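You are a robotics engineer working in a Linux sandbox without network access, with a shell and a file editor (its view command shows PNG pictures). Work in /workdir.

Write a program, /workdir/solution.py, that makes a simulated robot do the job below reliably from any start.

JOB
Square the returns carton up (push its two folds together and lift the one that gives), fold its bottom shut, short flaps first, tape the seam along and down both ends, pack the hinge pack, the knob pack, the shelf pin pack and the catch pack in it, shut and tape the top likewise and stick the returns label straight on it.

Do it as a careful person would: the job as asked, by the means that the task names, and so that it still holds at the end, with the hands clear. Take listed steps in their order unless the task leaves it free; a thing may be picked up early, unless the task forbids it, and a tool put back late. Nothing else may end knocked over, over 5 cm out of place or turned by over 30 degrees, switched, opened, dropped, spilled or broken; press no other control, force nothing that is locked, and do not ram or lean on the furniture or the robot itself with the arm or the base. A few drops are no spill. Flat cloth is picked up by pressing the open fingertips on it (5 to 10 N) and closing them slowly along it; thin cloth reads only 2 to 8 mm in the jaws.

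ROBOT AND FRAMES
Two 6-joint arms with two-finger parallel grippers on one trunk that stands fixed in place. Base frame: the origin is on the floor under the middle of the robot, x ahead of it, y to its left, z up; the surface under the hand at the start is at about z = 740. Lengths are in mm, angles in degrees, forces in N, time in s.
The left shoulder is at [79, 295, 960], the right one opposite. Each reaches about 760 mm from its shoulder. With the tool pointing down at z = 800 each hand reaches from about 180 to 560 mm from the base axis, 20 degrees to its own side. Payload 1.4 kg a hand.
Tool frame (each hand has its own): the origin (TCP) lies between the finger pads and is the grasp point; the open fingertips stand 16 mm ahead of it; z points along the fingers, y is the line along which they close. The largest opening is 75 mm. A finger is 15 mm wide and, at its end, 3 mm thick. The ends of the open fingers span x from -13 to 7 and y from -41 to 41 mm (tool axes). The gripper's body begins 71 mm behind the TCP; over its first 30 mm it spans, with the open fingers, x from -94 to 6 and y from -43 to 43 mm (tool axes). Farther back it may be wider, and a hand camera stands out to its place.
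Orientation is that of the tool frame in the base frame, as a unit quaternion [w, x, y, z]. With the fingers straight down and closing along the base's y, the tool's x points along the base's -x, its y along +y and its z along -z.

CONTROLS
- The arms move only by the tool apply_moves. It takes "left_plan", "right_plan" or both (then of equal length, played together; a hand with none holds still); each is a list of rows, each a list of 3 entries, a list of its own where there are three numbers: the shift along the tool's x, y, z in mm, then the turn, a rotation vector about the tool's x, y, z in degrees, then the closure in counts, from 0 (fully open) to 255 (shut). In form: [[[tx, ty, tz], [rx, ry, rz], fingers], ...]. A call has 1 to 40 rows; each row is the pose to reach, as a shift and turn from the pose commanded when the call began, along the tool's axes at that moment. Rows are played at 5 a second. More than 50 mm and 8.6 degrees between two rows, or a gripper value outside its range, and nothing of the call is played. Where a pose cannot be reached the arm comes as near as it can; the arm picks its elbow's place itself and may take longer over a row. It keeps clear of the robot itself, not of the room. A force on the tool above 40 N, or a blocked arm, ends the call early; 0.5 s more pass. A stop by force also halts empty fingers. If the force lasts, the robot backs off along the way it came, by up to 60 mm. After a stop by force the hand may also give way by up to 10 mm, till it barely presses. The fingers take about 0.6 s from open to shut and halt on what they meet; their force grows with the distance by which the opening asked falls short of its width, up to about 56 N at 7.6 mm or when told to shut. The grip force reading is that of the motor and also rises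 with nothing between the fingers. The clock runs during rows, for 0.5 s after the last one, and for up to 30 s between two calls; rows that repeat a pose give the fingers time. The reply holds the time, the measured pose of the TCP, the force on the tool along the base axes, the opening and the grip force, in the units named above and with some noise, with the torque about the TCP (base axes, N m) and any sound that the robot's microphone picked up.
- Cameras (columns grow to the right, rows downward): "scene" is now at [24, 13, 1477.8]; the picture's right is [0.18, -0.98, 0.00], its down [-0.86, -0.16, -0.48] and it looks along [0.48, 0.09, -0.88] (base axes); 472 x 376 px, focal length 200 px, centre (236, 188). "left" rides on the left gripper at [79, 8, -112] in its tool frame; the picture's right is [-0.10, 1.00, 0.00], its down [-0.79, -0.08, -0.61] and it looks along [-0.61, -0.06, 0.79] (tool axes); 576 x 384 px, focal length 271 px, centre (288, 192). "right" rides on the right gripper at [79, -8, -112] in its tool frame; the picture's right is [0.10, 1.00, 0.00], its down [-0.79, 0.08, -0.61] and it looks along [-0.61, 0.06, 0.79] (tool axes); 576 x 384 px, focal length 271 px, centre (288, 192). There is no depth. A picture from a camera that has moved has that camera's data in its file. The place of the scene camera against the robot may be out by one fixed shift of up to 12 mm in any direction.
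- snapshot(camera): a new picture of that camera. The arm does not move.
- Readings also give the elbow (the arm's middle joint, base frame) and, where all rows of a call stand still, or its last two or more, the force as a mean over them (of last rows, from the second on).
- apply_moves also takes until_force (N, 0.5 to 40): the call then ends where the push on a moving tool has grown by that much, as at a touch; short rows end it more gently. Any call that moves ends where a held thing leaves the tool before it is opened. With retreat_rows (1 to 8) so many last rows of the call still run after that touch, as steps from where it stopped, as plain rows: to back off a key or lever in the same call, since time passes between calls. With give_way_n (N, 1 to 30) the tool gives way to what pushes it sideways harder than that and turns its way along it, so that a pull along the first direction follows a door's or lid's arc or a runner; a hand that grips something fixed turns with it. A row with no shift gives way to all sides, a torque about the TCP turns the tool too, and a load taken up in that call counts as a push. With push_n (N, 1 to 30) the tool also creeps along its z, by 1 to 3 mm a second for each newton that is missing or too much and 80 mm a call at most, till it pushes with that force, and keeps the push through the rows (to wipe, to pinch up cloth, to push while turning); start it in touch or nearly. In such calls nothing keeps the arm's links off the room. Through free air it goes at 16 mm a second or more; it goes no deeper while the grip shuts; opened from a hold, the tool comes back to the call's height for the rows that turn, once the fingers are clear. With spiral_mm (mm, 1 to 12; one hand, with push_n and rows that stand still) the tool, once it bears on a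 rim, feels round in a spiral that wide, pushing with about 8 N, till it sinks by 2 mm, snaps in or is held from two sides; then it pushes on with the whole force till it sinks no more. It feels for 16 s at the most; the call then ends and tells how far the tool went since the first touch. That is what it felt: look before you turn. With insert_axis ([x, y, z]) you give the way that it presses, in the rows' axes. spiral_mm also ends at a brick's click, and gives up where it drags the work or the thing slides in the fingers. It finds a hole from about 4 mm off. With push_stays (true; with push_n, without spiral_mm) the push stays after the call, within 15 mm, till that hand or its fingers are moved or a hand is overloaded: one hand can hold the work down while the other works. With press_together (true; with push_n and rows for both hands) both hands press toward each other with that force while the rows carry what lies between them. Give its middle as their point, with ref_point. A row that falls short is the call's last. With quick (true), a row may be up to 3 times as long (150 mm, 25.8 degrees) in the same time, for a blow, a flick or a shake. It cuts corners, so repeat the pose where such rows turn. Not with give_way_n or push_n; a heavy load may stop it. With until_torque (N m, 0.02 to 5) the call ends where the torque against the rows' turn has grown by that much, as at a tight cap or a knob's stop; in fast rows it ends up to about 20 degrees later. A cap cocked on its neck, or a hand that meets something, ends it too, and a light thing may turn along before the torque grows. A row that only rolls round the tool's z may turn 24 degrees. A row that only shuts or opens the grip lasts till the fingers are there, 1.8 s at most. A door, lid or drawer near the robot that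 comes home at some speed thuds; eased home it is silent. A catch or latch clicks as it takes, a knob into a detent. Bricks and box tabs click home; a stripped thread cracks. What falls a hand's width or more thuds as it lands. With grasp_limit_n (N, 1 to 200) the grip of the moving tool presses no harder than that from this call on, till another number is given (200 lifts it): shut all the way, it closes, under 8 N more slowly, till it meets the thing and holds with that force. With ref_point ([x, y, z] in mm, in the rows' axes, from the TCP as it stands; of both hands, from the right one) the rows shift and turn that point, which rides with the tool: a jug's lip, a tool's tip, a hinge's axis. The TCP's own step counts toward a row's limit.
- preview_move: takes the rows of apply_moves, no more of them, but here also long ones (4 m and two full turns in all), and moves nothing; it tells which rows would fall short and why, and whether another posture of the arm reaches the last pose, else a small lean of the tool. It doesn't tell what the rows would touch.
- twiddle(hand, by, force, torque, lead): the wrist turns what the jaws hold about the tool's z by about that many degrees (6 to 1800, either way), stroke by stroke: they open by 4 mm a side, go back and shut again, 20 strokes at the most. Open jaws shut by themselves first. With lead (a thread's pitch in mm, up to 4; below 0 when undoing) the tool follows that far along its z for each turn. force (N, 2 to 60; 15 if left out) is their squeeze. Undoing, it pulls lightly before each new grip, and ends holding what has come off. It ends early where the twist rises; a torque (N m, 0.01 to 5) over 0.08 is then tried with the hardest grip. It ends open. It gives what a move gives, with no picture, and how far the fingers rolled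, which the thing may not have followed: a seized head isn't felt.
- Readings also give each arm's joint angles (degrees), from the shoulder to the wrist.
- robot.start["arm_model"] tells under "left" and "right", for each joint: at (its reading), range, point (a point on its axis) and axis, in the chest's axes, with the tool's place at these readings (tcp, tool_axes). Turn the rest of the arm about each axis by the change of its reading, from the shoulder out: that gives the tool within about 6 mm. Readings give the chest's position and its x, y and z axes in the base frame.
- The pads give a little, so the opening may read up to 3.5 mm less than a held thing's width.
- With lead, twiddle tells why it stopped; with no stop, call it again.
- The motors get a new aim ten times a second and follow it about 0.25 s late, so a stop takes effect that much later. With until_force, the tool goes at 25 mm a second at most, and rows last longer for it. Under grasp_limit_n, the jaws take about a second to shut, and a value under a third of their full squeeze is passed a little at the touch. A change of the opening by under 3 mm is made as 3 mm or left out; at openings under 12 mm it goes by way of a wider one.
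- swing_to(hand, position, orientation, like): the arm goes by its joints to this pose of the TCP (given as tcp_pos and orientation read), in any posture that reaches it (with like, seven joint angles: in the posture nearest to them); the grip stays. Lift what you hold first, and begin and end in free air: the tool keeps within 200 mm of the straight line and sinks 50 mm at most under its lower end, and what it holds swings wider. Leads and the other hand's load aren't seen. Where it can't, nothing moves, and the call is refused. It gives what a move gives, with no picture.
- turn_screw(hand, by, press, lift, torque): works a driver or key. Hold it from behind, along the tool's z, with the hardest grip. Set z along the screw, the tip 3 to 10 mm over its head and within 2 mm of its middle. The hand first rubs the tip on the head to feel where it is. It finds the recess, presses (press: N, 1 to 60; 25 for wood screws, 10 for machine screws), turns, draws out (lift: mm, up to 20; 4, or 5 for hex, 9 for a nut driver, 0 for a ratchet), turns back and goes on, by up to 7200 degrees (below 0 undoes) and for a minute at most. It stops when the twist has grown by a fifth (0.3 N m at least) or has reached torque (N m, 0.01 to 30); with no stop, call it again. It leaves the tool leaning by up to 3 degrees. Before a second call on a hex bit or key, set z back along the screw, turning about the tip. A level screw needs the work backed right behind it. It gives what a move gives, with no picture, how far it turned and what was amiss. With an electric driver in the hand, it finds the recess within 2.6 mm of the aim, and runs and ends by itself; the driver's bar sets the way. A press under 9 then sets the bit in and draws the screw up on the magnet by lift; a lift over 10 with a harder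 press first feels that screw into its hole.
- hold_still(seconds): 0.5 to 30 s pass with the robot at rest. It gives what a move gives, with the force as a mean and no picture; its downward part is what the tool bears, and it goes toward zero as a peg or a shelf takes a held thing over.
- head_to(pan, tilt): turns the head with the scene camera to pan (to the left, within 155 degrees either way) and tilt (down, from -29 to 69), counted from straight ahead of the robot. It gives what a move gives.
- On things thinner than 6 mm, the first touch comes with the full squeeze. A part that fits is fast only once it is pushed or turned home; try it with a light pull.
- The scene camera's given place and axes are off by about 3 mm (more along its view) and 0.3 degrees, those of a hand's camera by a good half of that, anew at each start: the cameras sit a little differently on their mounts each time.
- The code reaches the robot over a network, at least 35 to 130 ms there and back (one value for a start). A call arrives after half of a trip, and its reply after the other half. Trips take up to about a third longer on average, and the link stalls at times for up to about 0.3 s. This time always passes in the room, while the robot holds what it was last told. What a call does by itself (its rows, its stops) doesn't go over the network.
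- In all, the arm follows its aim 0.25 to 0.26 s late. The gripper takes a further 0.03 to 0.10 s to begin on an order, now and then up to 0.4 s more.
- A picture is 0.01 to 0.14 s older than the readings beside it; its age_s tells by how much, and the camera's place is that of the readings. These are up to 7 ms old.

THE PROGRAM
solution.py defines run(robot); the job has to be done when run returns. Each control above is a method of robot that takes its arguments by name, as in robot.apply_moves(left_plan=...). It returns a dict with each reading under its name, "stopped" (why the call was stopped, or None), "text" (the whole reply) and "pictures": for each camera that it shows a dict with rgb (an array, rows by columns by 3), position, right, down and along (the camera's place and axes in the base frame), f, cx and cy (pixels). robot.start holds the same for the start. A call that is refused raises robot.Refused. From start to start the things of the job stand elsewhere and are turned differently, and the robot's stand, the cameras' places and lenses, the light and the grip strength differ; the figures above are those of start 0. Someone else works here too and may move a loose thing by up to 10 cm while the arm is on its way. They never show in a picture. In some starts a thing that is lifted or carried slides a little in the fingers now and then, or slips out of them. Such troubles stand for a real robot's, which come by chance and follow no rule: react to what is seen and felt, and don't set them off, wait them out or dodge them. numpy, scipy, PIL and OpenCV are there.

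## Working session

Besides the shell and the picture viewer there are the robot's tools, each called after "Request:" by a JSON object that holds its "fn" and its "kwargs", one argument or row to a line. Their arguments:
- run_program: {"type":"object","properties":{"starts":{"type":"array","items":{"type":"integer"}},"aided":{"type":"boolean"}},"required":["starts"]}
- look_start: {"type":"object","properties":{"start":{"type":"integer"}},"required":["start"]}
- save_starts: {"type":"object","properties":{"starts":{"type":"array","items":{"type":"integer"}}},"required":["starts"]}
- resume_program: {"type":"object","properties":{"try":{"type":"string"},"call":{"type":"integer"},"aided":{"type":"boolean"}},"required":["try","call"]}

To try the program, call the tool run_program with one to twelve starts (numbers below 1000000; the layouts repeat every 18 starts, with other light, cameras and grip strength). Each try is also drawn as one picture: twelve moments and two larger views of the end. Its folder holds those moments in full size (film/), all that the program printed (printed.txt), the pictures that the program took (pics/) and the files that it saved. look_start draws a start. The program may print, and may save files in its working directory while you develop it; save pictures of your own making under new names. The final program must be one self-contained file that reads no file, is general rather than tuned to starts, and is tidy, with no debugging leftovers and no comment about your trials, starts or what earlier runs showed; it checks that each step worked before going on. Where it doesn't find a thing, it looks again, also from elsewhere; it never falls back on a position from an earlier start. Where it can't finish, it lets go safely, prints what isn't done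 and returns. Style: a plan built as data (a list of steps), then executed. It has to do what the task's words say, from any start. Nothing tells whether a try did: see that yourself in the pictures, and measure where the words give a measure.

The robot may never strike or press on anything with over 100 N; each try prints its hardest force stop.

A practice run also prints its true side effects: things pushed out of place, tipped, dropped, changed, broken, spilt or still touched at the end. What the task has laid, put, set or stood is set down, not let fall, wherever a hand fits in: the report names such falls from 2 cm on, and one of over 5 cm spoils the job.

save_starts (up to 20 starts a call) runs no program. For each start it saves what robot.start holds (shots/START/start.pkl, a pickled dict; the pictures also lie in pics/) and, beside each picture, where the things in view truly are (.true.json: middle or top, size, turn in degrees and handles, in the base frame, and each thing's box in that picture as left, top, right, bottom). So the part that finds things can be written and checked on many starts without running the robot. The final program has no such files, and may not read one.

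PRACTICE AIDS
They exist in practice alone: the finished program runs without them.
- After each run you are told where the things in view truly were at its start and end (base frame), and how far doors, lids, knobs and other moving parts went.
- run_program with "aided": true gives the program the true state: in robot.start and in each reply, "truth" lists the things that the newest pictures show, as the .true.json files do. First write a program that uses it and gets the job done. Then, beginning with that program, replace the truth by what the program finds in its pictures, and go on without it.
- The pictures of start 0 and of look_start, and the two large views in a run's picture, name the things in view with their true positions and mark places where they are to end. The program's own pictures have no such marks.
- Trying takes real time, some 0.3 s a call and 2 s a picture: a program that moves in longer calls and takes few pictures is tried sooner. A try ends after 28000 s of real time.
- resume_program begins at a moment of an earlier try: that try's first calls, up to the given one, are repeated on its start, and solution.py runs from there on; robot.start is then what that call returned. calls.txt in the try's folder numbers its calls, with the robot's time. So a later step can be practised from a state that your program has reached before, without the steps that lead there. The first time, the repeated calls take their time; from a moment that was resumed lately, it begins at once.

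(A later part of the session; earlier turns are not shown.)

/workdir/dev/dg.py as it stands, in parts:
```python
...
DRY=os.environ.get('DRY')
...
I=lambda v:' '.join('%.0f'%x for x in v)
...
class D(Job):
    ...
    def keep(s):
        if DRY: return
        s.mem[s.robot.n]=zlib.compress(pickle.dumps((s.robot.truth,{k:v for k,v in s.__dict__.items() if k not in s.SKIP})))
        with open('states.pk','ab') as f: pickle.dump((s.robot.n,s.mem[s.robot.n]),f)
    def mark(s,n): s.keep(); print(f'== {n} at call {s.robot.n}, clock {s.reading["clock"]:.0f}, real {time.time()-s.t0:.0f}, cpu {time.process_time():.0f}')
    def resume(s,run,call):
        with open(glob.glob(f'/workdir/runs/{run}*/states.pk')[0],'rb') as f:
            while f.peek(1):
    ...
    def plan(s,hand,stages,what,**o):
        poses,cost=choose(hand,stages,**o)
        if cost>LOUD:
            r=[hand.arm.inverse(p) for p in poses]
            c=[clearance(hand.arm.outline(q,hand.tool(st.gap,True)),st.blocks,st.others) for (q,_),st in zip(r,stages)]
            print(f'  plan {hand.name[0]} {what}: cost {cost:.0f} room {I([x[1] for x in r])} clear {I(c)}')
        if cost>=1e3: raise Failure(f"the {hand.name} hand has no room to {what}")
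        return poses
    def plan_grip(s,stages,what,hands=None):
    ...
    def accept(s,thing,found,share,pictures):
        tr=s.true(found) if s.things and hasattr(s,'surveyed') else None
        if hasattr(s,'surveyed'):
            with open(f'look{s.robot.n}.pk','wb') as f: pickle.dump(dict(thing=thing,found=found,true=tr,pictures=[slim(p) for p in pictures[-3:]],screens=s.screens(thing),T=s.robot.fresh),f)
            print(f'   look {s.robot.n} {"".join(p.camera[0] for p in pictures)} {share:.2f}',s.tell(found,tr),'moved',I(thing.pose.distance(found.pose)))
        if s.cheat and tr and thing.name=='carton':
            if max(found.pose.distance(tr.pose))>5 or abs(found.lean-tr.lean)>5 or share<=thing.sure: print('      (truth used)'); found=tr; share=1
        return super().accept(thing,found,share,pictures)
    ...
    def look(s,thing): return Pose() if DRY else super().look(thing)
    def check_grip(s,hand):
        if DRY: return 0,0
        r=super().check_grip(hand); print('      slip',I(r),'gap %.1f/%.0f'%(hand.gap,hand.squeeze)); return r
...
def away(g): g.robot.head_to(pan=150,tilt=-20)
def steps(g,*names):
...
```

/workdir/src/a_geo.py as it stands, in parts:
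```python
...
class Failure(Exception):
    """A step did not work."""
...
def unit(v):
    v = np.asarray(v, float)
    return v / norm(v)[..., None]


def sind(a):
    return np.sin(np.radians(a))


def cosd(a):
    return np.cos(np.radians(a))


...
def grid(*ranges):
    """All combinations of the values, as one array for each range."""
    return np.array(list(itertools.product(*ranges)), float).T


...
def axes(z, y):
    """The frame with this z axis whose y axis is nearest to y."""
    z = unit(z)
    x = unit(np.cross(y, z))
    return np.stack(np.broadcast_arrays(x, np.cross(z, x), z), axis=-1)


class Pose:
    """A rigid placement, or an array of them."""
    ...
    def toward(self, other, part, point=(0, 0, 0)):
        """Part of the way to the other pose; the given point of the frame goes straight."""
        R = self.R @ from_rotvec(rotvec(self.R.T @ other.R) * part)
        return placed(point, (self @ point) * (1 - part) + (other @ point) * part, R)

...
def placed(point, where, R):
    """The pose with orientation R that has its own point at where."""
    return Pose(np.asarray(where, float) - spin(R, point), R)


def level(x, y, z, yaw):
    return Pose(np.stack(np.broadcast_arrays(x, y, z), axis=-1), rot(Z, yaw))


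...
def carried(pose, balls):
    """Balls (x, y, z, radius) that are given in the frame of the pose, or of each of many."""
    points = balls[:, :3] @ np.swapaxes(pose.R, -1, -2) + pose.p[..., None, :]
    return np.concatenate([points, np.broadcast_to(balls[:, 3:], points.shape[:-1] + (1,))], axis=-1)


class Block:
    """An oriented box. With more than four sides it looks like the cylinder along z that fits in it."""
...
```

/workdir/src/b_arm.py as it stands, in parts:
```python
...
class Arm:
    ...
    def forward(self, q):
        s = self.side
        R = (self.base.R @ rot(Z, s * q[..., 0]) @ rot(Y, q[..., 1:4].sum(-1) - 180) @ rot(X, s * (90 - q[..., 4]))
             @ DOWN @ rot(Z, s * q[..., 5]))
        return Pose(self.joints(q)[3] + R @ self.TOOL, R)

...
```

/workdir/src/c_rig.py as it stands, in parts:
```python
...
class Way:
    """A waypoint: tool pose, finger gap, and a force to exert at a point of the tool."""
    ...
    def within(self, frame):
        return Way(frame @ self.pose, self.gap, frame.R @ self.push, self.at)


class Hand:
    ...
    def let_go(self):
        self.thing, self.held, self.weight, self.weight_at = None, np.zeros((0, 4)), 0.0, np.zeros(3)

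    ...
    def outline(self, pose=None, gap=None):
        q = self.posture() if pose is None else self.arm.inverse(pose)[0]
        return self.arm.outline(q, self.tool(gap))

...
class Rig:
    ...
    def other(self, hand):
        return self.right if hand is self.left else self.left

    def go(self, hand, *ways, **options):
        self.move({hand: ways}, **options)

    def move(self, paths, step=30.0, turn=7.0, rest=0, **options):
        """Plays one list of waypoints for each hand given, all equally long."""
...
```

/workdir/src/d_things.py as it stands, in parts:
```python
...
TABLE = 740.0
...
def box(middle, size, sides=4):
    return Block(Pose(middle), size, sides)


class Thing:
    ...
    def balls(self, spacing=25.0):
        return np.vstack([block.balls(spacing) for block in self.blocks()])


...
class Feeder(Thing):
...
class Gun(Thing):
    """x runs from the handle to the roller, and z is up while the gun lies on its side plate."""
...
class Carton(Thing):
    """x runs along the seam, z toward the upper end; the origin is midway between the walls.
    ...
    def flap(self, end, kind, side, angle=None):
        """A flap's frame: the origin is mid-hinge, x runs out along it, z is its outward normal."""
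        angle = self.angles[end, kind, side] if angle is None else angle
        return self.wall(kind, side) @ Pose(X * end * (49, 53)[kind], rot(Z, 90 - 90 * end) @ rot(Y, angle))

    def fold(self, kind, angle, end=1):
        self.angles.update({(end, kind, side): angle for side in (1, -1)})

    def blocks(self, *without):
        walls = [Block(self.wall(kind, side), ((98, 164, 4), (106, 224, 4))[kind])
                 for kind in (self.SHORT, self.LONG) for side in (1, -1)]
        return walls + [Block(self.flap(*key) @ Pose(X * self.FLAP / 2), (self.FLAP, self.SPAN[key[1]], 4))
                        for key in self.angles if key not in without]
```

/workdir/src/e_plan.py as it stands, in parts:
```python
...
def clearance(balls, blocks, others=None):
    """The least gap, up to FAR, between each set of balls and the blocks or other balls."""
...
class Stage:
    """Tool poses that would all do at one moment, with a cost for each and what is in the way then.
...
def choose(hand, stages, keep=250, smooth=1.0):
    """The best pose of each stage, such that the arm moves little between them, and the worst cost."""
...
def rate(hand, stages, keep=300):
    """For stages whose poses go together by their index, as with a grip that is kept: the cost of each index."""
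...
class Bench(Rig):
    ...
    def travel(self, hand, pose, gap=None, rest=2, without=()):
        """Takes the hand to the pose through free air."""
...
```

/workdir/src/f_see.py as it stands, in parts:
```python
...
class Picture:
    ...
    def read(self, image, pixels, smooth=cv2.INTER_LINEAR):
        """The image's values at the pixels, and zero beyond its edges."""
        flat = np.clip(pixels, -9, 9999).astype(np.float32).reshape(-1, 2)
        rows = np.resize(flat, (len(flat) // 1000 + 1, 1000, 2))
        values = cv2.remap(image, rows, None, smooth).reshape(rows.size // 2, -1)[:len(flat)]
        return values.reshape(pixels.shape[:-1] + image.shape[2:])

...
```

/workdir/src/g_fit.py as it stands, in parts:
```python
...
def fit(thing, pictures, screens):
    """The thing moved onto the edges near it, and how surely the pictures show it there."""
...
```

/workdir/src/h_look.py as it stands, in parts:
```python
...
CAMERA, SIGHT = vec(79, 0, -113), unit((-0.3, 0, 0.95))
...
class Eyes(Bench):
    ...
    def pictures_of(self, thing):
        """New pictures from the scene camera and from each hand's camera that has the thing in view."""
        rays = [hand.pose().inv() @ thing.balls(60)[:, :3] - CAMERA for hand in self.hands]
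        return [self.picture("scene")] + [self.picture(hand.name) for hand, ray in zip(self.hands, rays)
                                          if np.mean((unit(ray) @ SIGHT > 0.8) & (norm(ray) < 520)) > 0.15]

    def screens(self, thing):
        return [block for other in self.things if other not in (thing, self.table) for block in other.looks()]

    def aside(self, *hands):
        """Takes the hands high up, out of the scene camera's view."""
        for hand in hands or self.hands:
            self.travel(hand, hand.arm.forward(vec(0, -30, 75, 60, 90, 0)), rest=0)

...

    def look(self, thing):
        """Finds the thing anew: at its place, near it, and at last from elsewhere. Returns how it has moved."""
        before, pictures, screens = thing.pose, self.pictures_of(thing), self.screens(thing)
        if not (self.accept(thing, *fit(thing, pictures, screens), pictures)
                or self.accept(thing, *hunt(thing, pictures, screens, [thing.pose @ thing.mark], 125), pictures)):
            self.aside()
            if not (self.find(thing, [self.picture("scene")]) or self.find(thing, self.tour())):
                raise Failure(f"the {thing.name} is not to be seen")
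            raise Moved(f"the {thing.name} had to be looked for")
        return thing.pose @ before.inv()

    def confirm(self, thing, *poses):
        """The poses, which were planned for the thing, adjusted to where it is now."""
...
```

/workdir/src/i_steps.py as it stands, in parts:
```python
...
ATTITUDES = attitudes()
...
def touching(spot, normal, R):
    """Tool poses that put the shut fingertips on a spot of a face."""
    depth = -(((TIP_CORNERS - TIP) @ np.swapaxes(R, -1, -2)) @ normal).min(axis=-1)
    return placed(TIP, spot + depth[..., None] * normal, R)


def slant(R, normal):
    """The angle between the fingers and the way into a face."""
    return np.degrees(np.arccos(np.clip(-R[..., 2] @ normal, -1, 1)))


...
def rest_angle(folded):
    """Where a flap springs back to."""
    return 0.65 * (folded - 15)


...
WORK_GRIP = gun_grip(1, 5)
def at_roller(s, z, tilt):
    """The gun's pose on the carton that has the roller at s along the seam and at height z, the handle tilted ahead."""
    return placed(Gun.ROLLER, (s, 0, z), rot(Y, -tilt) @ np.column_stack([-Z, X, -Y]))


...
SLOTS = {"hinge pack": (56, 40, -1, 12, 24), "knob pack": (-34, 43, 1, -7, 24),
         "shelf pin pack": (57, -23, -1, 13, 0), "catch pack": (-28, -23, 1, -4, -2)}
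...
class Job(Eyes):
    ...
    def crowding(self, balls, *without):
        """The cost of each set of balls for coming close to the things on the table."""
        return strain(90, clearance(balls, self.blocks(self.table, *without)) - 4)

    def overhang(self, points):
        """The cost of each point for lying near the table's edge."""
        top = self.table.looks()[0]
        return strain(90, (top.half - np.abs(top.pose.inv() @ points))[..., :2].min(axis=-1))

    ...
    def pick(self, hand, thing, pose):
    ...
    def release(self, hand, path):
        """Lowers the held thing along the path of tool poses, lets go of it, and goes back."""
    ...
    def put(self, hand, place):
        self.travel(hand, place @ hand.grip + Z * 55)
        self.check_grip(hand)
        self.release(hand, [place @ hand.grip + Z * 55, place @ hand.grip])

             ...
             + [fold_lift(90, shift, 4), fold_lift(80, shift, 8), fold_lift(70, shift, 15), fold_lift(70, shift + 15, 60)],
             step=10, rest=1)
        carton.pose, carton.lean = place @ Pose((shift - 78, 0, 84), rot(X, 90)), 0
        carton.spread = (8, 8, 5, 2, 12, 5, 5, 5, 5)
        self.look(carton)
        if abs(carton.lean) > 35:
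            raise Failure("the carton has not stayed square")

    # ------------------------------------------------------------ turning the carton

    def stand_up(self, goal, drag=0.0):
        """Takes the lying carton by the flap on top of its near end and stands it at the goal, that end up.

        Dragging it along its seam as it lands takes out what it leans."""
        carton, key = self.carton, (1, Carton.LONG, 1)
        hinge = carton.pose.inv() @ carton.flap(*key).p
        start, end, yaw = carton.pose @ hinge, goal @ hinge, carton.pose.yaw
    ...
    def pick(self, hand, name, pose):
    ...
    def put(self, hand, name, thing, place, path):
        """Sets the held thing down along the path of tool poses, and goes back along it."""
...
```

```bash
cd /workdir; python3 - <<'E'
s=open('/workdir/src/i_steps.py').read()
b=s.index("    # ------------------------------------------------------------ turning the carton")
s=s[:b]+'''    # ------------------------------------------------------------ turning and moving the carton

    def work_place(self, height):
        """Where the standing carton can be folded and taped."""
        x, y, yaw = grid(range(400, 451, 10), range(-220, -99, 10), range(-94, -69, 4))
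        places = level(x, y, TABLE + height, yaw)
        cost = (x - 430) ** 2 / 100 + (y + 122) ** 2 / 300 + (yaw + 85) ** 2 / 20
        cost += self.crowding(carried(places, box((0, 15, 40 - height / 2), (260, 220, 80 + height)).balls(30)), self.carton)
        stations = (165, -14, 3), (126, 65, 3), (-10, 64, 30), (-80, 63, 84), (-126, -20, 85), (-175, 10, 40)
        stages = [Stage(places @ at_roller(*station) @ WORK_GRIP, cost / 6, self.blocks(self.carton, self.table), 20,
                        shifts=[-18 * X], load=self.gun.at(WORK_GRIP.inv()).balls(40)) for station in stations]
        return places[rate(self.right, stages, 600).argmin()]

    def stand_up(self):
        """Takes the lying carton by the flap on top of its bottom end and stands it with that end up.

        Dragging it along its seam as it lands takes out what it leans."""
        carton, key, goal = self.carton, (1, Carton.LONG, 1), self.work_place(134)
        hinge = carton.pose.inv() @ carton.flap(*key).p
        start, end, yaw = carton.pose @ hinge, goal @ (hinge * (0, 1, 1)), carton.pose.yaw
        early = end + goal.R[:, 0] * np.clip(hinge[0] * 1.3, 0, 35)
        first, along, slew, side = grid((0, 10, 20, 30), range(-60, 61, 30), range(-70, 71, 10), (1, -1))
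        path = [(start + Z * 8, 2, yaw, -first), (start + Z * 50, 17, yaw, -0.7 * first),
                (vec(*start[:2], TABLE + 250), 45, yaw, -0.4 * first - 3), (early + Z * 62, 72, goal.yaw, -6),
                (early + Z * 34, 85, goal.yaw, -6), (early + Z * 2, 90, goal.yaw, 15), (end + Z * 2, 90, goal.yaw, 15),
                (end, 90, goal.yaw, 0)]
        grips = placed(TIP, (Carton.FLAP - 24) * X + along[:, None] * Y, rot(Z, slew) @ axes(-X, side[:, None] * Z))
        stages = []
        for point, angle, turn, bend in path:
            twin = carton.at(placed(hinge, point, rot(Z, turn) @ rot(X, 90 - angle)))
            stages.append(Stage(twin.flap(*key, bend) @ grips, 0, self.blocks(carton) + twin.blocks(key)))
        before = carton.pose.R[:, 2] * 40
        level_with = stages[0].poses + Z * (start[2] - stages[0].poses.p[:, 2:])
        stages.insert(0, Stage(level_with, first ** 2 / 60 + along ** 2 / 300 + slew ** 2 / 600, self.blocks(), 54,
                               shifts=[before]))
        stages.append(Stage(stages[-1].poses + Z * 60, 0, self.blocks(carton) + twin.blocks(), 40))
        self.aside()
        hand, poses = self.plan_grip(stages, "stand the carton up")
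        self.travel(hand, poses[0] + before, 54)
        poses[:3] = self.confirm(carton, *poses[:3])
        self.go(hand, poses[0], step=12, rest=2)
        self.go(hand, Way(gap=24), Way(poses[1], 0), step=6, rest=4)
        self.watch("pinched")
        hand.weight, hand.weight_at = 1.9, np.zeros(3)
        self.go(hand, *poses[2:6], step=14, turn=5, rest=3)
        self.watch("up")
        hand.let_go()
        for pose in poses[6:9]:
            self.go(hand, pose, step=6, turn=4, rest=2)
            self.watch("down")
        self.go(hand, Way(gap=40), rest=4)
        self.go(hand, poses[9], step=15, rest=1)
        carton.pose, carton.lean = goal, carton.lean / 2
        carton.fold(Carton.SHORT, 0), carton.fold(Carton.LONG, 0)
        self.look(carton)

    def plan_turn(self, goal, air=24.0, squeeze=12.0):
        """Paths on which the fingertips take the carton by its end walls and turn it a quarter on, to the goal.

        The left hand's two spread fingertips turn it; the right hand's shut ones are the pivot."""
        left, right, carton = self.left, self.right, self.carton
        start, axis, gap = carton.pose, vec(0, 0, -8), 50
        corners = start.inv() @ carton.balls(1000)[:, :3]
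        frames = []
        for part, lifted in ((0, 0), (0, 1), (0.25, 1), (0.5, 1), (0.75, 1), (1, 1), (1, 0)):
            frame = start.toward(goal, part, axis)
            frames.append(frame + Z * (TABLE + air - (frame @ corners)[:, 2].min()) * lifted)
        if max(self.crowding(carton.at(frame).balls(), carton) for frame in frames[2:]) >= 1e3:
            raise Failure("there is no room to turn the carton over")
        scenes = [self.blocks(carton) + carton.at(frame).blocks() for frame in frames]

        def stages(sign, R, cost, gap, rigid):
            for k, (frame, blocks) in enumerate(zip(frames, scenes)):
                out, turned = sign * frame.R[:, 0], (frame.R if rigid else rot(Z, frame.yaw)) @ R
                yield Stage(touching(frame @ (axis + X * sign * 114), out, turned), cost, blocks, gap,
                            shifts=[out * 25] * (k in (0, len(frames) - 1)))

        lean = np.arange(-45, 46, 5)
        drives = [list(stages(-1, rot(X, roll) @ axes(X, Y) @ rot(Y, lean), lean ** 2 / 100, gap, True))
                  for roll in range(0, 360, 15)]
        drive = self.plan(left, min(drives, key=lambda option: choose(left, option)[1]), "turn the carton over")
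        R = rot(Z, -start.yaw) @ ATTITUDES
        R = R[slant(R, X) < 55]
        pivot = self.plan(right, list(stages(1, R, slant(R, X) ** 2 / 100, 0, False)), "turn the carton over", smooth=6)
        return {hand: [Way(pose, gap, -sign * squeeze * frame.R[:, 0], TIP) for pose, frame in zip(poses, frames)]
                for hand, poses, gap, sign in ((left, drive, gap, -1), (right, pivot, 0, 1))}

    def turn(self, goal):
        carton, paths = self.carton, self.plan_turn(goal)

        def loose(index, *offs):
            return {hand: [Way(path[index].pose - unit(path[index].push) * off, at=TIP) for off in offs]
                    for hand, path in paths.items()}

        for hand, ways in loose(0, 25).items():
            self.travel(hand, ways[0].pose, paths[hand][0].gap, rest=1)
        change, = self.confirm(carton, Pose())
        paths = {hand: [way.within(change) for way in path] for hand, path in paths.items()}
        self.move(loose(0, 10), rest=2)
        self.move({hand: loose(0, 0)[hand] + path[:1] for hand, path in paths.items()}, step=6, rest=2)
        self.watch("squeezed")
        for k in range(1, 7):
            self.move({hand: path[k:k + 1] for hand, path in paths.items()}, step=10, turn=5, rest=1)
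            self.watch(f"turn{k}")
        self.move(loose(-1, 0, 25), step=8, rest=1)
        carton.pose = change @ goal

    def lay_over(self):
        self.turn(level(420, -180, TABLE + 84, -86) @ Pose(R=rot(X, -90)))
        self.look(self.carton)

    def set_upright(self):
        self.turn(level(385, -230, TABLE + 55, -88) @ Pose(R=rot(X, -180)))
        self.carton.flip()
        self.look(self.carton)

    def shift(self):
        """Both hands pinch a short flap and move the packed carton to where it can be shut."""
        carton, goal = self.carton, self.work_place(55)
        frames = [carton.pose, carton.pose + Z * 14, carton.pose.toward(goal, 0.5) + Z * 14, goal + Z * 14, goal]
        bend, slew, face = grid((0, -12, -24), range(-80, 81, 10), (1, -1))
        grips = placed(TIP, (Carton.FLAP - 26) * X, rot(Z, slew) @ axes(-X, face[:, None] * Z))
        paths = {}
        for hand in self.hands:
            key = 1, Carton.SHORT, hand.arm.side
            stages = [Stage(twin.flap(*key, bend) @ grips, bend ** 2 / 200 + slew ** 2 / 2000,
                            self.blocks(carton) + twin.blocks(key), 40 * loose, shifts=[Z * 45] * loose)
                      for twin, loose in zip(map(carton.at, frames), (1, 0, 0, 0, 1))]
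            paths[hand] = self.plan_grip(stages, "move the carton", [hand])[1]
        for hand, path in paths.items():
            self.travel(hand, path[0] + Z * 45, 50, rest=1)
        for path, pose in zip(paths.values(), self.confirm(carton, *[path[0] for path in paths.values()])):
            path[0] = pose
        self.move({hand: path[:1] for hand, path in paths.items()}, step=10, rest=2)
        self.move({hand: [Way(gap=0)] for hand in paths}, rest=4)
        self.watch("pinched")
        self.move({hand: [Way(pose, push=4 * Z) for pose in path[1:4]] for hand, path in paths.items()}, step=8, rest=2)
        self.watch("lifted")
        self.move({hand: path[4:] for hand, path in paths.items()}, step=5, rest=2)
        self.move({hand: [Way(gap=30)] for hand in paths}, rest=3)
        self.move({hand: [path[4] + Z * 45] for hand, path in paths.items()}, step=12, rest=1)
        carton.pose = goal
        self.look(carton)
        if max(carton.pose.distance(goal)) > 20:
            raise Failure("the carton has not come along")

    # ------------------------------------------------------------ packing

    def pack_grips(self, pack, pose):
        """The right hand's two poses on a pack that lies so, which suit its place in the carton."""
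        length, _, height = pack.size
        end, lean = SLOTS[pack.name][2:4]
        return pose @ Pose(R=rot(Z, (0, 180))) @ Pose((end * (length / 2 - 14), 0, height / 2 - 3),
                                                      rot(Z, 180) @ DOWN @ rot(Y, lean))

    def takes(self, pack, places):
        """The cost for the right hand of taking the pack from each of the places, in each of its two grips."""
        grips = self.pack_grips(pack, places[:, None])
        stage = Stage(Pose(grips.p.reshape(-1, 3), grips[:].R.reshape(-1, 3, 3)), 0, self.blocks(pack),
                      min(75, pack.width + 28), shifts=[Z * 60])
        return stage.poses, rate(self.right, [stage], 3000)

    def bring(self, pack):
        """The left hand sets the pack down where the right hand can take it."""
        blocks, gap = self.blocks(pack), min(75, pack.width + 28)
        x, y, yaw = grid(range(300, 461, 20), range(-80, 81, 20), range(-90, 90, 15))
        places = level(x, y, pack.pose.p[2], yaw)
        cost = 4 * self.takes(pack, places)[1].reshape(-1, 2).min(axis=1) + (x - 380) ** 2 / 3000
        cost += self.crowding(carried(places, pack.at(Pose()).balls() + (0, 0, 0, 16)), pack) + self.overhang(places.p - 30 * X)
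        index, turn, end, along, lean = grid(np.argsort(cost)[:40], (0, 180), (0, 180), (-12, 0, 12), range(-30, 46, 15))
        index = index.astype(int)
        grips = Pose(along[:, None] * X + Z * (pack.size[2] / 2 - 6), rot(Z, end) @ DOWN @ rot(Y, -lean))
        places = places[index] @ Pose(R=rot(Z, turn))
        stages = [Stage(pack.pose @ grips, cost[index] + lean ** 2 / 400 + along ** 2 / 100, blocks, gap, shifts=[Z * 60]),
                  Stage(places @ grips, 0, blocks, gap, shifts=[Z * 55])]
        hand, (start, end) = self.plan_grip(stages, f"fetch the {pack.name}", [self.left])
        place = end @ start.inv() @ pack.pose
        self.aside(self.right)
        self.pick(hand, pack, start)
        self.put(hand, place)
        self.look(pack)

    def stow(self, name):
        hand, pack, carton = self.right, self.packs[name], self.carton
        if self.takes(pack, pack.pose[None])[1].min() > 25:
            self.bring(pack)
        self.aside(self.left)
        poses, cost = self.takes(pack, pack.pose[None])
        if max(self.pick(hand, pack, poses[cost.argmin()])) > 10:
            raise Failure(f"the {name} has slipped")
        upright = Pose((-8, 0, 175), rot(Z, 180) @ DOWN @ rot(Y, 8))
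        self.travel(hand, carton.pose @ upright)
        self.check_grip(hand)
        self.confirm(carton)
        x, y, _, _, tilt = SLOTS[name]
        _, width, height = pack.size
        low = height / 2 * cosd(tilt) + width / 2 * abs(sind(tilt))
        end = self.pack_grips(pack, Pose((x, y, low - 47), rot(X, tilt)))[0]
        slope = Z - Y * 0.7 * sind(tilt)
        path = [upright, upright.toward(end + slope * 100, 0.55), end + slope * 60, end + Z * 20, end]
        self.release(hand, [carton.pose @ pose for pose in path])
        pack.pose = carton.pose @ Pose((x, y + 0.25 * tilt, height / 2 - 47))
        self.glance(pack)
        self.things.remove(pack)

    # ------------------------------------------------------------ folding flaps

    def flap_path(self, hand, kind, side, angles, back, contact, beside=None):
        """Waypoints for the shut fingers as they fold a flap of the upper end through the angles."""
        carton, stages, forces = self.carton, [], []
        beyond = Block(carton.pose @ Pose((-hand.arm.side * (205, 250)[kind], 0, 300)), (400, 900, 400))
        for k, angle in enumerate(angles):
            twin = carton.at(carton.pose)
            twin.fold(kind, max(angle, carton.angles[1, kind, side]))
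            poses, cost, force = contact(twin.flap(1, kind, side, angle), angle)
            others = beside and self.other(hand).outline(beside[k].pose, 0)
            stages.append(Stage(poses, cost, self.blocks(carton) + twin.blocks() + [beyond] * (not beside), 0, others,
                                shifts=[Z * 35] * (angle == back)))
            forces.append(force * (k > 1))
        return [Way(pose, 0, force, TIP) for pose, force in zip(self.plan(hand, stages, "fold the flaps"), forces)]

    def stroke(self, kind, angles, back, contact, rest):
        """Both hands push a pair of flaps through the angles, come back to one of them, and lift off."""
        side = (-1, 1)[kind]
        first = self.flap_path(self.left, kind, side, angles, back, contact)
        paths = {self.left: first, self.right: self.flap_path(self.right, kind, -side, angles, back, contact, first)}
        self.both_to({hand: path[0].pose for hand, path in paths.items()})
        change, = self.confirm(self.carton, Pose())
        paths = {hand: [way.within(change) for way in path] for hand, path in paths.items()}
        for k in range(1, len(angles)):
            self.move({hand: path[k:k + 1] for hand, path in paths.items()}, step=10, rest=1)
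            self.watch(angles[k])
        k = angles.index(back)
        self.move({hand: [Way(way.pose, at=TIP) for way in path[:k - 1:-1]] + [path[k].pose + Z * 35]
                   for hand, path in paths.items()}, step=10, rest=1)
        self.carton.fold(kind, rest)
        self.look(self.carton)

    def both_to(self, poses):
        if clearance(self.left.outline(poses[self.left], 0), [], self.right.outline()) < 25:
            self.aside(self.right)
        for hand, pose in poses.items():
            self.travel(hand, pose, 0, rest=1)

    def tip_short(self):
        self.stroke(Carton.SHORT, (-20, 0, 22, 44, 66), 22, wedge, 30)

    def fold_short(self, over):
        self.stroke(Carton.SHORT, (12, 33, 55, 80, 100, 118, over), 80, press, rest_angle(over))

    def straddle(self, hand, kind, spots, twin, others=None):
        """The pose in which the open fingertips hold a pair of flaps down, best at the first of the spots."""
        carton = self.carton
        index, lean, slew, flip = grid(range(len(spots)), range(-70, 71, 5), (-10, -5, 0, 5, 10), (1, -1))
        R = rot(Z, slew + 90 * kind - 90) @ rot(Y, lean) @ axes(-Z, flip[:, None] * Y)
        top = np.column_stack([np.array(spots)[index.astype(int)], np.full(len(index), (51, 55)[kind])])
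        poses = carton.pose @ touching(top, Z, R)
        blocks = self.blocks(carton) + twin.blocks(*[(1, k, side) for k in {0, kind} for side in (1, -1)])
        stage = Stage(poses, index + slew ** 2 / 20 + lean ** 2 / 400, blocks, 75, others, shifts=[Z * (45, 70)[kind]])
        return self.plan(hand, [stage], "hold the flaps down")[0]

    def plan_swing(self, side, angles, hands=None, others=None):
        """A hand and its poses that pinch a long flap and turn it through the angles and back to its rest."""
        carton, key = self.carton, (1, Carton.LONG, side)
        out, along, slew, face = grid((48, 58), (-84, -60, -30, 0, 30, 60, 84), range(-110, 111, 10), (1, -1))
        grips = placed(TIP, out[:, None] * X + along[:, None] * Y, rot(Z, slew) @ axes(-X, face[:, None] * Z))
        blocks = self.blocks(carton) + carton.blocks(key)
        stages = []
        for k, angle in enumerate([*angles, rest_angle(angles[-1])]):
            poses, loose = carton.flap(*key, angle) @ grips, k in (0, len(angles))
            open_end = np.minimum((Carton.FLAP - out) / np.maximum(cosd(slew), 0.01),
                                  (108 - along * np.sign(slew)) / np.maximum(np.abs(sind(slew)), 0.01))
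            stages.append(Stage(poses, (open_end - 24) ** 2 / 200, blocks, (4, 36)[loose], others if k < 3 else None,
                                shifts=[-50 * poses.R[..., 2]] * loose))
        return self.plan_grip(stages, "fold a long flap", hands)

    def fold_long(self, side):
        """Pinches a long flap and folds it in. For the first, the other hand holds the short flaps down."""
        carton, holder, key = self.carton, self.right, (1, Carton.LONG, side)
        angles = (carton.angles[key], 22, 45, 60, 74)
        if side == 1:
            twin = carton.at(carton.pose)
            twin.angles[key] = 45
            hold = self.straddle(holder, Carton.SHORT, [(0, y) for y in (-10, 0, -20, 10, -30, 20)], twin)
            hand, poses = self.plan_swing(side, angles, [self.left], holder.outline(hold, 75))
            self.aside(hand)
            self.travel(holder, hold + Z * 45, 75)
            hold, *poses = self.confirm(carton, hold, *poses)
            self.go(holder, hold - Z * 10, step=10, rest=2)
            self.watch("held")
        else:
            hand, poses = self.plan_swing(side, angles)
            self.aside(self.other(hand))
        self.travel(hand, poses[0] @ Pose(-50 * Z), 40)
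        if side != 1:
            poses = self.confirm(carton, *poses)
        self.go(hand, poses[0], step=12, rest=2)
        self.go(hand, Way(gap=0), rest=4)
        self.watch("pinched")
        self.go(hand, *poses[1:3], step=8, turn=5, rest=2)
        self.watch(45)
        if side == 1:
            self.go(holder, hold + Z * 35, step=15)
            self.aside(holder)
        self.go(hand, *poses[3:5], step=8, turn=5, rest=2)
        self.watch(74)
        self.go(hand, poses[3], poses[5], step=10, rest=1)
        self.go(hand, Way(gap=36), rest=3)
        self.go(hand, poses[5] @ Pose(-50 * Z), step=15, rest=1)
        carton.angles[key] = rest_angle(angles[-1])
        carton.fold(Carton.SHORT, 85)
        self.look(carton)

    def crease_long(self):
        self.stroke(Carton.LONG, (8, 32, 52, 72, 91), 52, press, 50)

    # ------------------------------------------------------------ taping

    def gun_at(self, *station):
        return self.carton.pose @ at_roller(*station[:3]) @ self.right.grip

    def roll(self, *stations, **options):
        """Runs the roller through stations (s, z, tilt, push along the seam, push up)."""
        at = self.right.grip.inv() @ Gun.ROLLER
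        ways = [Way(self.gun_at(s, z, tilt), 0, self.carton.pose.R @ vec(along, 0, up), at)
                for s, z, tilt, along, up in stations]
        self.go(self.right, *ways, **{"step": 9, "turn": 4, "rest": 1, **options})

    def swept(self, *stations):
        return np.vstack([self.right.outline(self.gun_at(*station)) for station in stations])

    def pin(self, hand, spots, others):
        """The pose in which the shut fingers bear down on one of the spots on the shut carton."""
        R = ATTITUDES[slant(ATTITUDES, Z) < 42]
        index, spot = grid(range(len(R)), range(len(spots))).astype(int)
        top = np.column_stack([spots, np.full(len(spots), 55)])
        stage = Stage(self.carton.pose @ touching(top[spot], Z, R[index]), slant(R[index], Z) ** 2 / 600,
                      self.blocks(), 0, others, shifts=[Z * 25])
        return self.plan(hand, [stage], "hold the carton", keep=600)[0]

    def tape(self):
        left, right, carton, gun = self.left, self.right, self.carton, self.gun
        if max(self.pick(right, gun, gun.pose @ WORK_GRIP)) > 8:
            raise Failure("the tape gun has slipped")
        twin = carton.at(carton.pose)
        twin.fold(Carton.LONG, 90)
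        hold = self.straddle(left, Carton.LONG, [(x, 0) for x in (-70, -60, -80, -50)], twin, self.swept((30, 67, 3)))
        self.travel(left, hold + Z * 70, 75)
        hold, = self.confirm(carton, hold)
        self.go(left, hold + Z * 40, Way(hold + Z * 15, push=-8 * Z, at=TIP), Way(hold, push=-18 * Z, at=TIP),
                step=8, rest=2)
        carton.fold(Carton.LONG, 90)
        self.travel(right, self.gun_at(165, -14, 3))
        self.glance(carton)
        self.check_grip(right)
        self.roll((140, -14, 3, 0, 0), (126, -14, 3, -7, 0), rest=2)
        self.roll((126, 50, 3, -7, 0), (122, 65, 3, -6, 0), (110, 66, 3, -2, -1), (98, 66, 3, 0, -8), (40, 66, 3, 0, -9))
        self.watch("top")
        self.go(left, Way(hold), hold + Z * 50, step=12)
        self.aside(left)
        self.roll((-10, 64, 30, 0, -9), (-50, 63, 60, 0, -8), (-80, 63, 84, 0, -8))
        self.watch("tilted")
        last = [(-106, 63, 85, 1, -8), (-121, 60, 85, 4, -4), (-126, 46, 85, 7, -1), (-126, -20, 85, 7, 0)]
        pin = self.pin(left, grid((-40, -5, 30), (-40, 0)).T, self.swept((-80, 67, 84), *last))
        self.travel(left, pin + Z * 25, 0)
        self.go(left, pin, Way(pin, push=-16 * Z, at=TIP), step=8, rest=1)
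        self.watch("pinned")
        self.roll(*last, rest=2)
        self.watch("down")
        self.roll((-130, -14, 85, 0, 0))
        self.go(left, Way(pin), pin + Z * 25, step=12)
        self.aside(left)
        self.roll((-140, -14, 55, 0, 0), (-175, 10, 40, 0, 0), (-175, 100, 30, 0, 0), step=15, turn=6)
        self.watch("cut")
        self.put(right, gun.rest)
        self.look(carton)

    # ------------------------------------------------------------ the label

    def label_holds(self, grip):
        """The left hand's poses as it lays the label on the near half of the top, far end first, and backs off."""
        place = self.carton.pose @ Pose((0, -41, 55), rot(Z, -90))
        stations = ((40, 25, 0, 30), (40, 25, 0, 0), (25, 27, 0, 0), (12, 30, 0, 0), (4, 30, 0, 0), (4, 30, 26, 4),
                    (4, 30, 60, 45))
        return [place @ Pose((0, 57 - 100 * cosd(chord) - back, 100 * sind(chord) + up), rot(X, -tilt)) @ grip
                for chord, tilt, back, up in stations]

    def take_label(self):
        hand, label = self.left, self.feeder.pose @ Feeder.LABEL.pose
        tilt, slew, face = grid((15, 20, 25, 30), range(-60, 61, 10), (1, -1))
        grips, back = placed(TIP, (0, 0, 0), rot(Z, slew) @ axes(Y, face[:, None] * Z)), -label.R[:, 1]
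        start = label @ Pose((0, -43, 0), rot(X, -tilt)) @ grips
        stages = [Stage(start, tilt / 10 + slew ** 2 / 200, self.blocks(self.feeder), 30, shifts=[back * 40, Z * 80])]
        stages += [Stage(poses, 0, self.blocks(self.carton)) for poses in self.label_holds(grips)]
        _, (start, *holds) = self.plan_grip(stages, "take the label", [hand])
        self.travel(hand, start + back * 40, 30)
        start, label = self.confirm(self.feeder, start, label)
        self.go(hand, start, step=8, rest=2)
        self.go(hand, Way(gap=0), rest=4)
        self.go(hand, start + Z * 10 + back * 5, start + Z * 35 + back * 20, start + Z * 80 + back * 30, step=7, rest=1)
        hand.held = carried(start.inv() @ label, box((0, 0, -25), (76, 114, 50)).balls(30))
        return holds

    def stick_label(self):
        left, right, carton = self.left, self.right, self.carton
        holds = self.take_label()
        self.travel(left, holds[0], without=[carton])
        holds = self.confirm(carton, *holds)
        self.go(left, *holds[1:5], step=5, rest=2)
        left.let_go()
        pin = self.pin(right, [(12, -41)], left.outline())
        self.travel(right, pin + Z * 25, 0)
        self.go(right, pin, Way(pin, push=-14 * Z, at=TIP), step=8, rest=1)
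        self.go(left, Way(gap=12), rest=3)
        self.go(left, holds[5], step=4, rest=2)
        self.go(left, holds[6], step=10)
        self.watch("freed")
        self.aside(left)
        self.go(right, Way(pin), pin + Z * 14, step=10)
        for along in (26, -12, -50):
            spot = pin + carton.pose.R[:, 0] * along
            self.go(right, spot + Z * 14, spot, Way(spot, push=-12 * Z, at=TIP), step=8, rest=2)
            self.go(right, Way(spot), spot + Z * 14, step=10)
        self.go(right, spot + Z * 40)

    def viewpoint(self, hand, target, toward, distances=(220, 260, 300)):
        """A pose from which the hand's camera sees the target, looking about in the given direction."""
        ray = ATTITUDES @ SIGHT
        off = np.degrees(np.arccos(np.clip(ray @ unit(toward), -1, 1)))
        index, distance = grid(np.flatnonzero(off < 35), distances)
        index = index.astype(int)
        poses = placed(CAMERA, target - ray[index] * distance[:, None], ATTITUDES[index])
        stage = Stage(poses, off[index] ** 2 / 40 + (distance - distances[0]) / 20, self.blocks(), hand.aim.gap,
                      self.other(hand).outline(), shifts=[-20 * ray[index]])
        return self.plan(hand, [stage], "look")[0]

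    def watch(self, tag):
        pass
'''
open('/workdir/src/i_steps.py','w').write(s)
s=open('/workdir/src/d_things.py').read()
s=s.replace('''    def blocks(self, *without):
        walls''','''    def flip(self):
        """Counts the other end as the upper one."""
        self.pose = self.pose @ Pose(R=rot(X, 180))
        self.angles = {(end, kind, side): self.angles[-end, kind, side * (1 - 2 * kind)] for end, kind, side in self.angles}

    def blocks(self, *without):
        walls''')
open('/workdir/src/d_things.py','w').write(s)
s=open('/workdir/src/h_look.py').read()
s=s.replace('''    def look(self, thing):''','''    def glance(self, thing):
        """Corrects the thing's pose from new pictures, with the hands where they are. True if it is seen."""
        pictures = self.pictures_of(thing)
        return self.accept(thing, *fit(thing, pictures, self.screens(thing)), pictures)

    def look(self, thing):''')
s=s.replace('''            self.travel(hand, hand.arm.forward(vec(0, -30, 75, 60, 90, 0)), rest=0)''','''            pose = hand.arm.forward(vec(0, -30, 75, 60, 90, 0))
            if max(hand.aim.pose.distance(pose)) > 5:
                self.travel(hand, pose, rest=0)''')
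open('/workdir/src/h_look.py','w').write(s)
s=open('/workdir/dev/dg.py').read()
s=s.replace("    def check_grip(s,hand):","    def glance(s,thing): return True if DRY else super().glance(thing)\n    def check_grip(s,hand):")
s+='''ALL=['survey','park_gun','slide','square','stand_up','tip_short',('fold_short',142),('fold_long',1),('fold_long',-1),'crease_long','tape','lay_over','set_upright',*[('stow',k) for k in SLOTS],'shift','tip_short',('fold_short',134),('fold_long',1),('fold_long',-1),'crease_long','tape','stick_label','return_gun']
'''
s=s.replace('''    def mark(s,n): s.keep(); print(''','''    def mark(s,n):
        if DRY: return print('=',n,end=' ') if n not in('slide','stand_up','shift','park_gun') else print('=',n,I(s.carton.pose.p if n!='park_gun' else s.gun.pose.p),I([(s.carton if n!='park_gun' else s.gun).pose.yaw]),end=' ')
        s.keep(); print(''')
open('/workdir/dev/dg.py','w').write(s)
E
cat > solution.py <<'E'
import sys; sys.path.insert(0,'/workdir/dev')
from dg import *
def run(robot):
    g=D(robot); L,R=g.hands
    steps(g,*ALL); print(g.reading['clock'])
    away(g)
E
time ./dr 5 2>&1 | tail -30
```

```text
#### layout 5
= survey = park_gun 320 -720 769 10 = slide 400 -200 746 -90 = square   grip l stand the carton up: cost 1112 room 15 12 22 29 49 34 26 35 35 29 20 clear -1 1 18 8 3 -1 -1 -1 -1 -1 40
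  FAILED stand_up no hand has room to stand the carton up
106.39999999999999
real	0m17.470s
user	0m17.063s
sys	0m0.401s
```

```bash
cd /workdir; ls src dev; wc -l src/*.py dev/*.py; cat dr; cat lg; cat solution.py
```

```text
dev:
__pycache__
ba.py
ba1.py
ba2.py
base0.py
calall.py
core.py
dbg.py
design.py
dg.py
dry.py
f.py
fitarm.py
fitfk.py
fitk.py
gunm.py
hyp.py
lay.py
lib1.py
m.py
orth18.py
outl.py
packs.py
park.py
shape.py
srch1.py
srch2.py
srch3.py
srch4.py
srch5.py
srch6.py
st.py
state
sv.py
tips.py
tmp1.py
two.py
why.py
z.py

src:
__pycache__
a_geo.py
b_arm.py
c_rig.py
d_things.py
e_plan.py
f_see.py
g_fit.py
h_look.py
i_steps.py
   176 src/a_geo.py
   116 src/b_arm.py
   161 src/c_rig.py
   132 src/d_things.py
   164 src/e_plan.py
   179 src/f_see.py
   155 src/g_fit.py
   140 src/h_look.py
   710 src/i_steps.py
    82 dev/ba.py
    58 dev/ba1.py
    40 dev/ba2.py
    48 dev/base0.py
    12 dev/calall.py
   304 dev/core.py
    68 dev/dbg.py
    50 dev/design.py
   172 dev/dg.py
    17 dev/dry.py
    17 dev/f.py
    37 dev/fitarm.py
    29 dev/fitfk.py
    33 dev/fitk.py
    15 dev/gunm.py
    61 dev/hyp.py
    26 dev/lay.py
    81 dev/lib1.py
    14 dev/m.py
    12 dev/orth18.py
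    32 dev/outl.py
    29 dev/packs.py
    19 dev/park.py
    78 dev/shape.py
    23 dev/srch1.py
    20 dev/srch2.py
    33 dev/srch3.py
    16 dev/srch4.py
    15 dev/srch5.py
    29 dev/srch6.py
    73 dev/st.py
    61 dev/sv.py
    10 dev/tips.py
     6 dev/tmp1.py
     6 dev/two.py
    11 dev/why.py
     8 dev/z.py
  3578 total
#!/usr/bin/env python3
# dry run of solution.py: perfect tracking; prints reach warnings
import os,sys,pickle,tempfile
os.environ['DRY']='1'; sys.path[:0]=['/workdir/dev','/workdir']
from dg import *
import lay
LEAF={6:(819,-231,-90),13:(757,-68,-89)}
class Dry:
    class Refused(Exception): pass
    def __init__(s,n=5):
        s.n=n; s.start=pickle.load(open(f'/workdir/shots/{n}/start.pkl','rb')); T={**lay.load(n),**pickle.load(open(f'/workdir/sv/{n}/truth.pk','rb'))}
        if 'carton leaflet' not in T: T['carton leaflet']=dict(name='carton leaflet',centre=(*LEAF[n][:2],873),yaw=LEAF[n][2])
        s.start['truth']=list(T.values()); s.r=dict(s.start); s.r['text']=''; s.r['stopped']=None; s.r['truth']=None; s.width={h:0 for h in HANDS}
        s.cmd={h:Arm(h).forward(np.delete(np.array(s.r[h+'_joint angles']),2)) for h in HANDS}
    def set(s,h): s.r[h.name+'_joint angles']=list(np.insert(h.q,2,0)); s.r[h.name+'_finger_gap']=h.gap; s.cmd[h.name]=h.sent
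    def apply_moves(s,**kw):
        for h in HANDS:
            if h+'_plan' in kw:
                p,r,c=kw[h+'_plan'][-1]; s.cmd[h]=s.cmd[h]@Pose(p,from_rotvec(r)); n=len(kw[h+'_plan'])
                s.r[h+'_joint angles']=list(np.insert(Arm(h).inverse(s.cmd[h])[0],2,0)); s.r[h+'_finger_gap']=max(s.width[h],round(75*(1-c/255),1))
        s.r['clock']+=n/5+.6
        return dict(s.r)
    def hold_still(s,**kw): return dict(s.r)
    head_to=snapshot=hold_still
if __name__=='__main__':
    import solution
    os.chdir(tempfile.mkdtemp())
    for n in sys.argv[1:] or [5]: print('#### layout',n); solution.run(Dry(int(n)))
#!/bin/bash
d=$(ls -d /workdir/runs/* | tail -${1:-1} | head -1); echo $d; cat $d/log.txt | cut -c1-${2:-190}
import sys; sys.path.insert(0,'/workdir/dev')
from dg import *
def run(robot):
    g=D(robot); L,R=g.hands
    steps(g,*ALL); print(g.reading['clock'])
    away(g)
```

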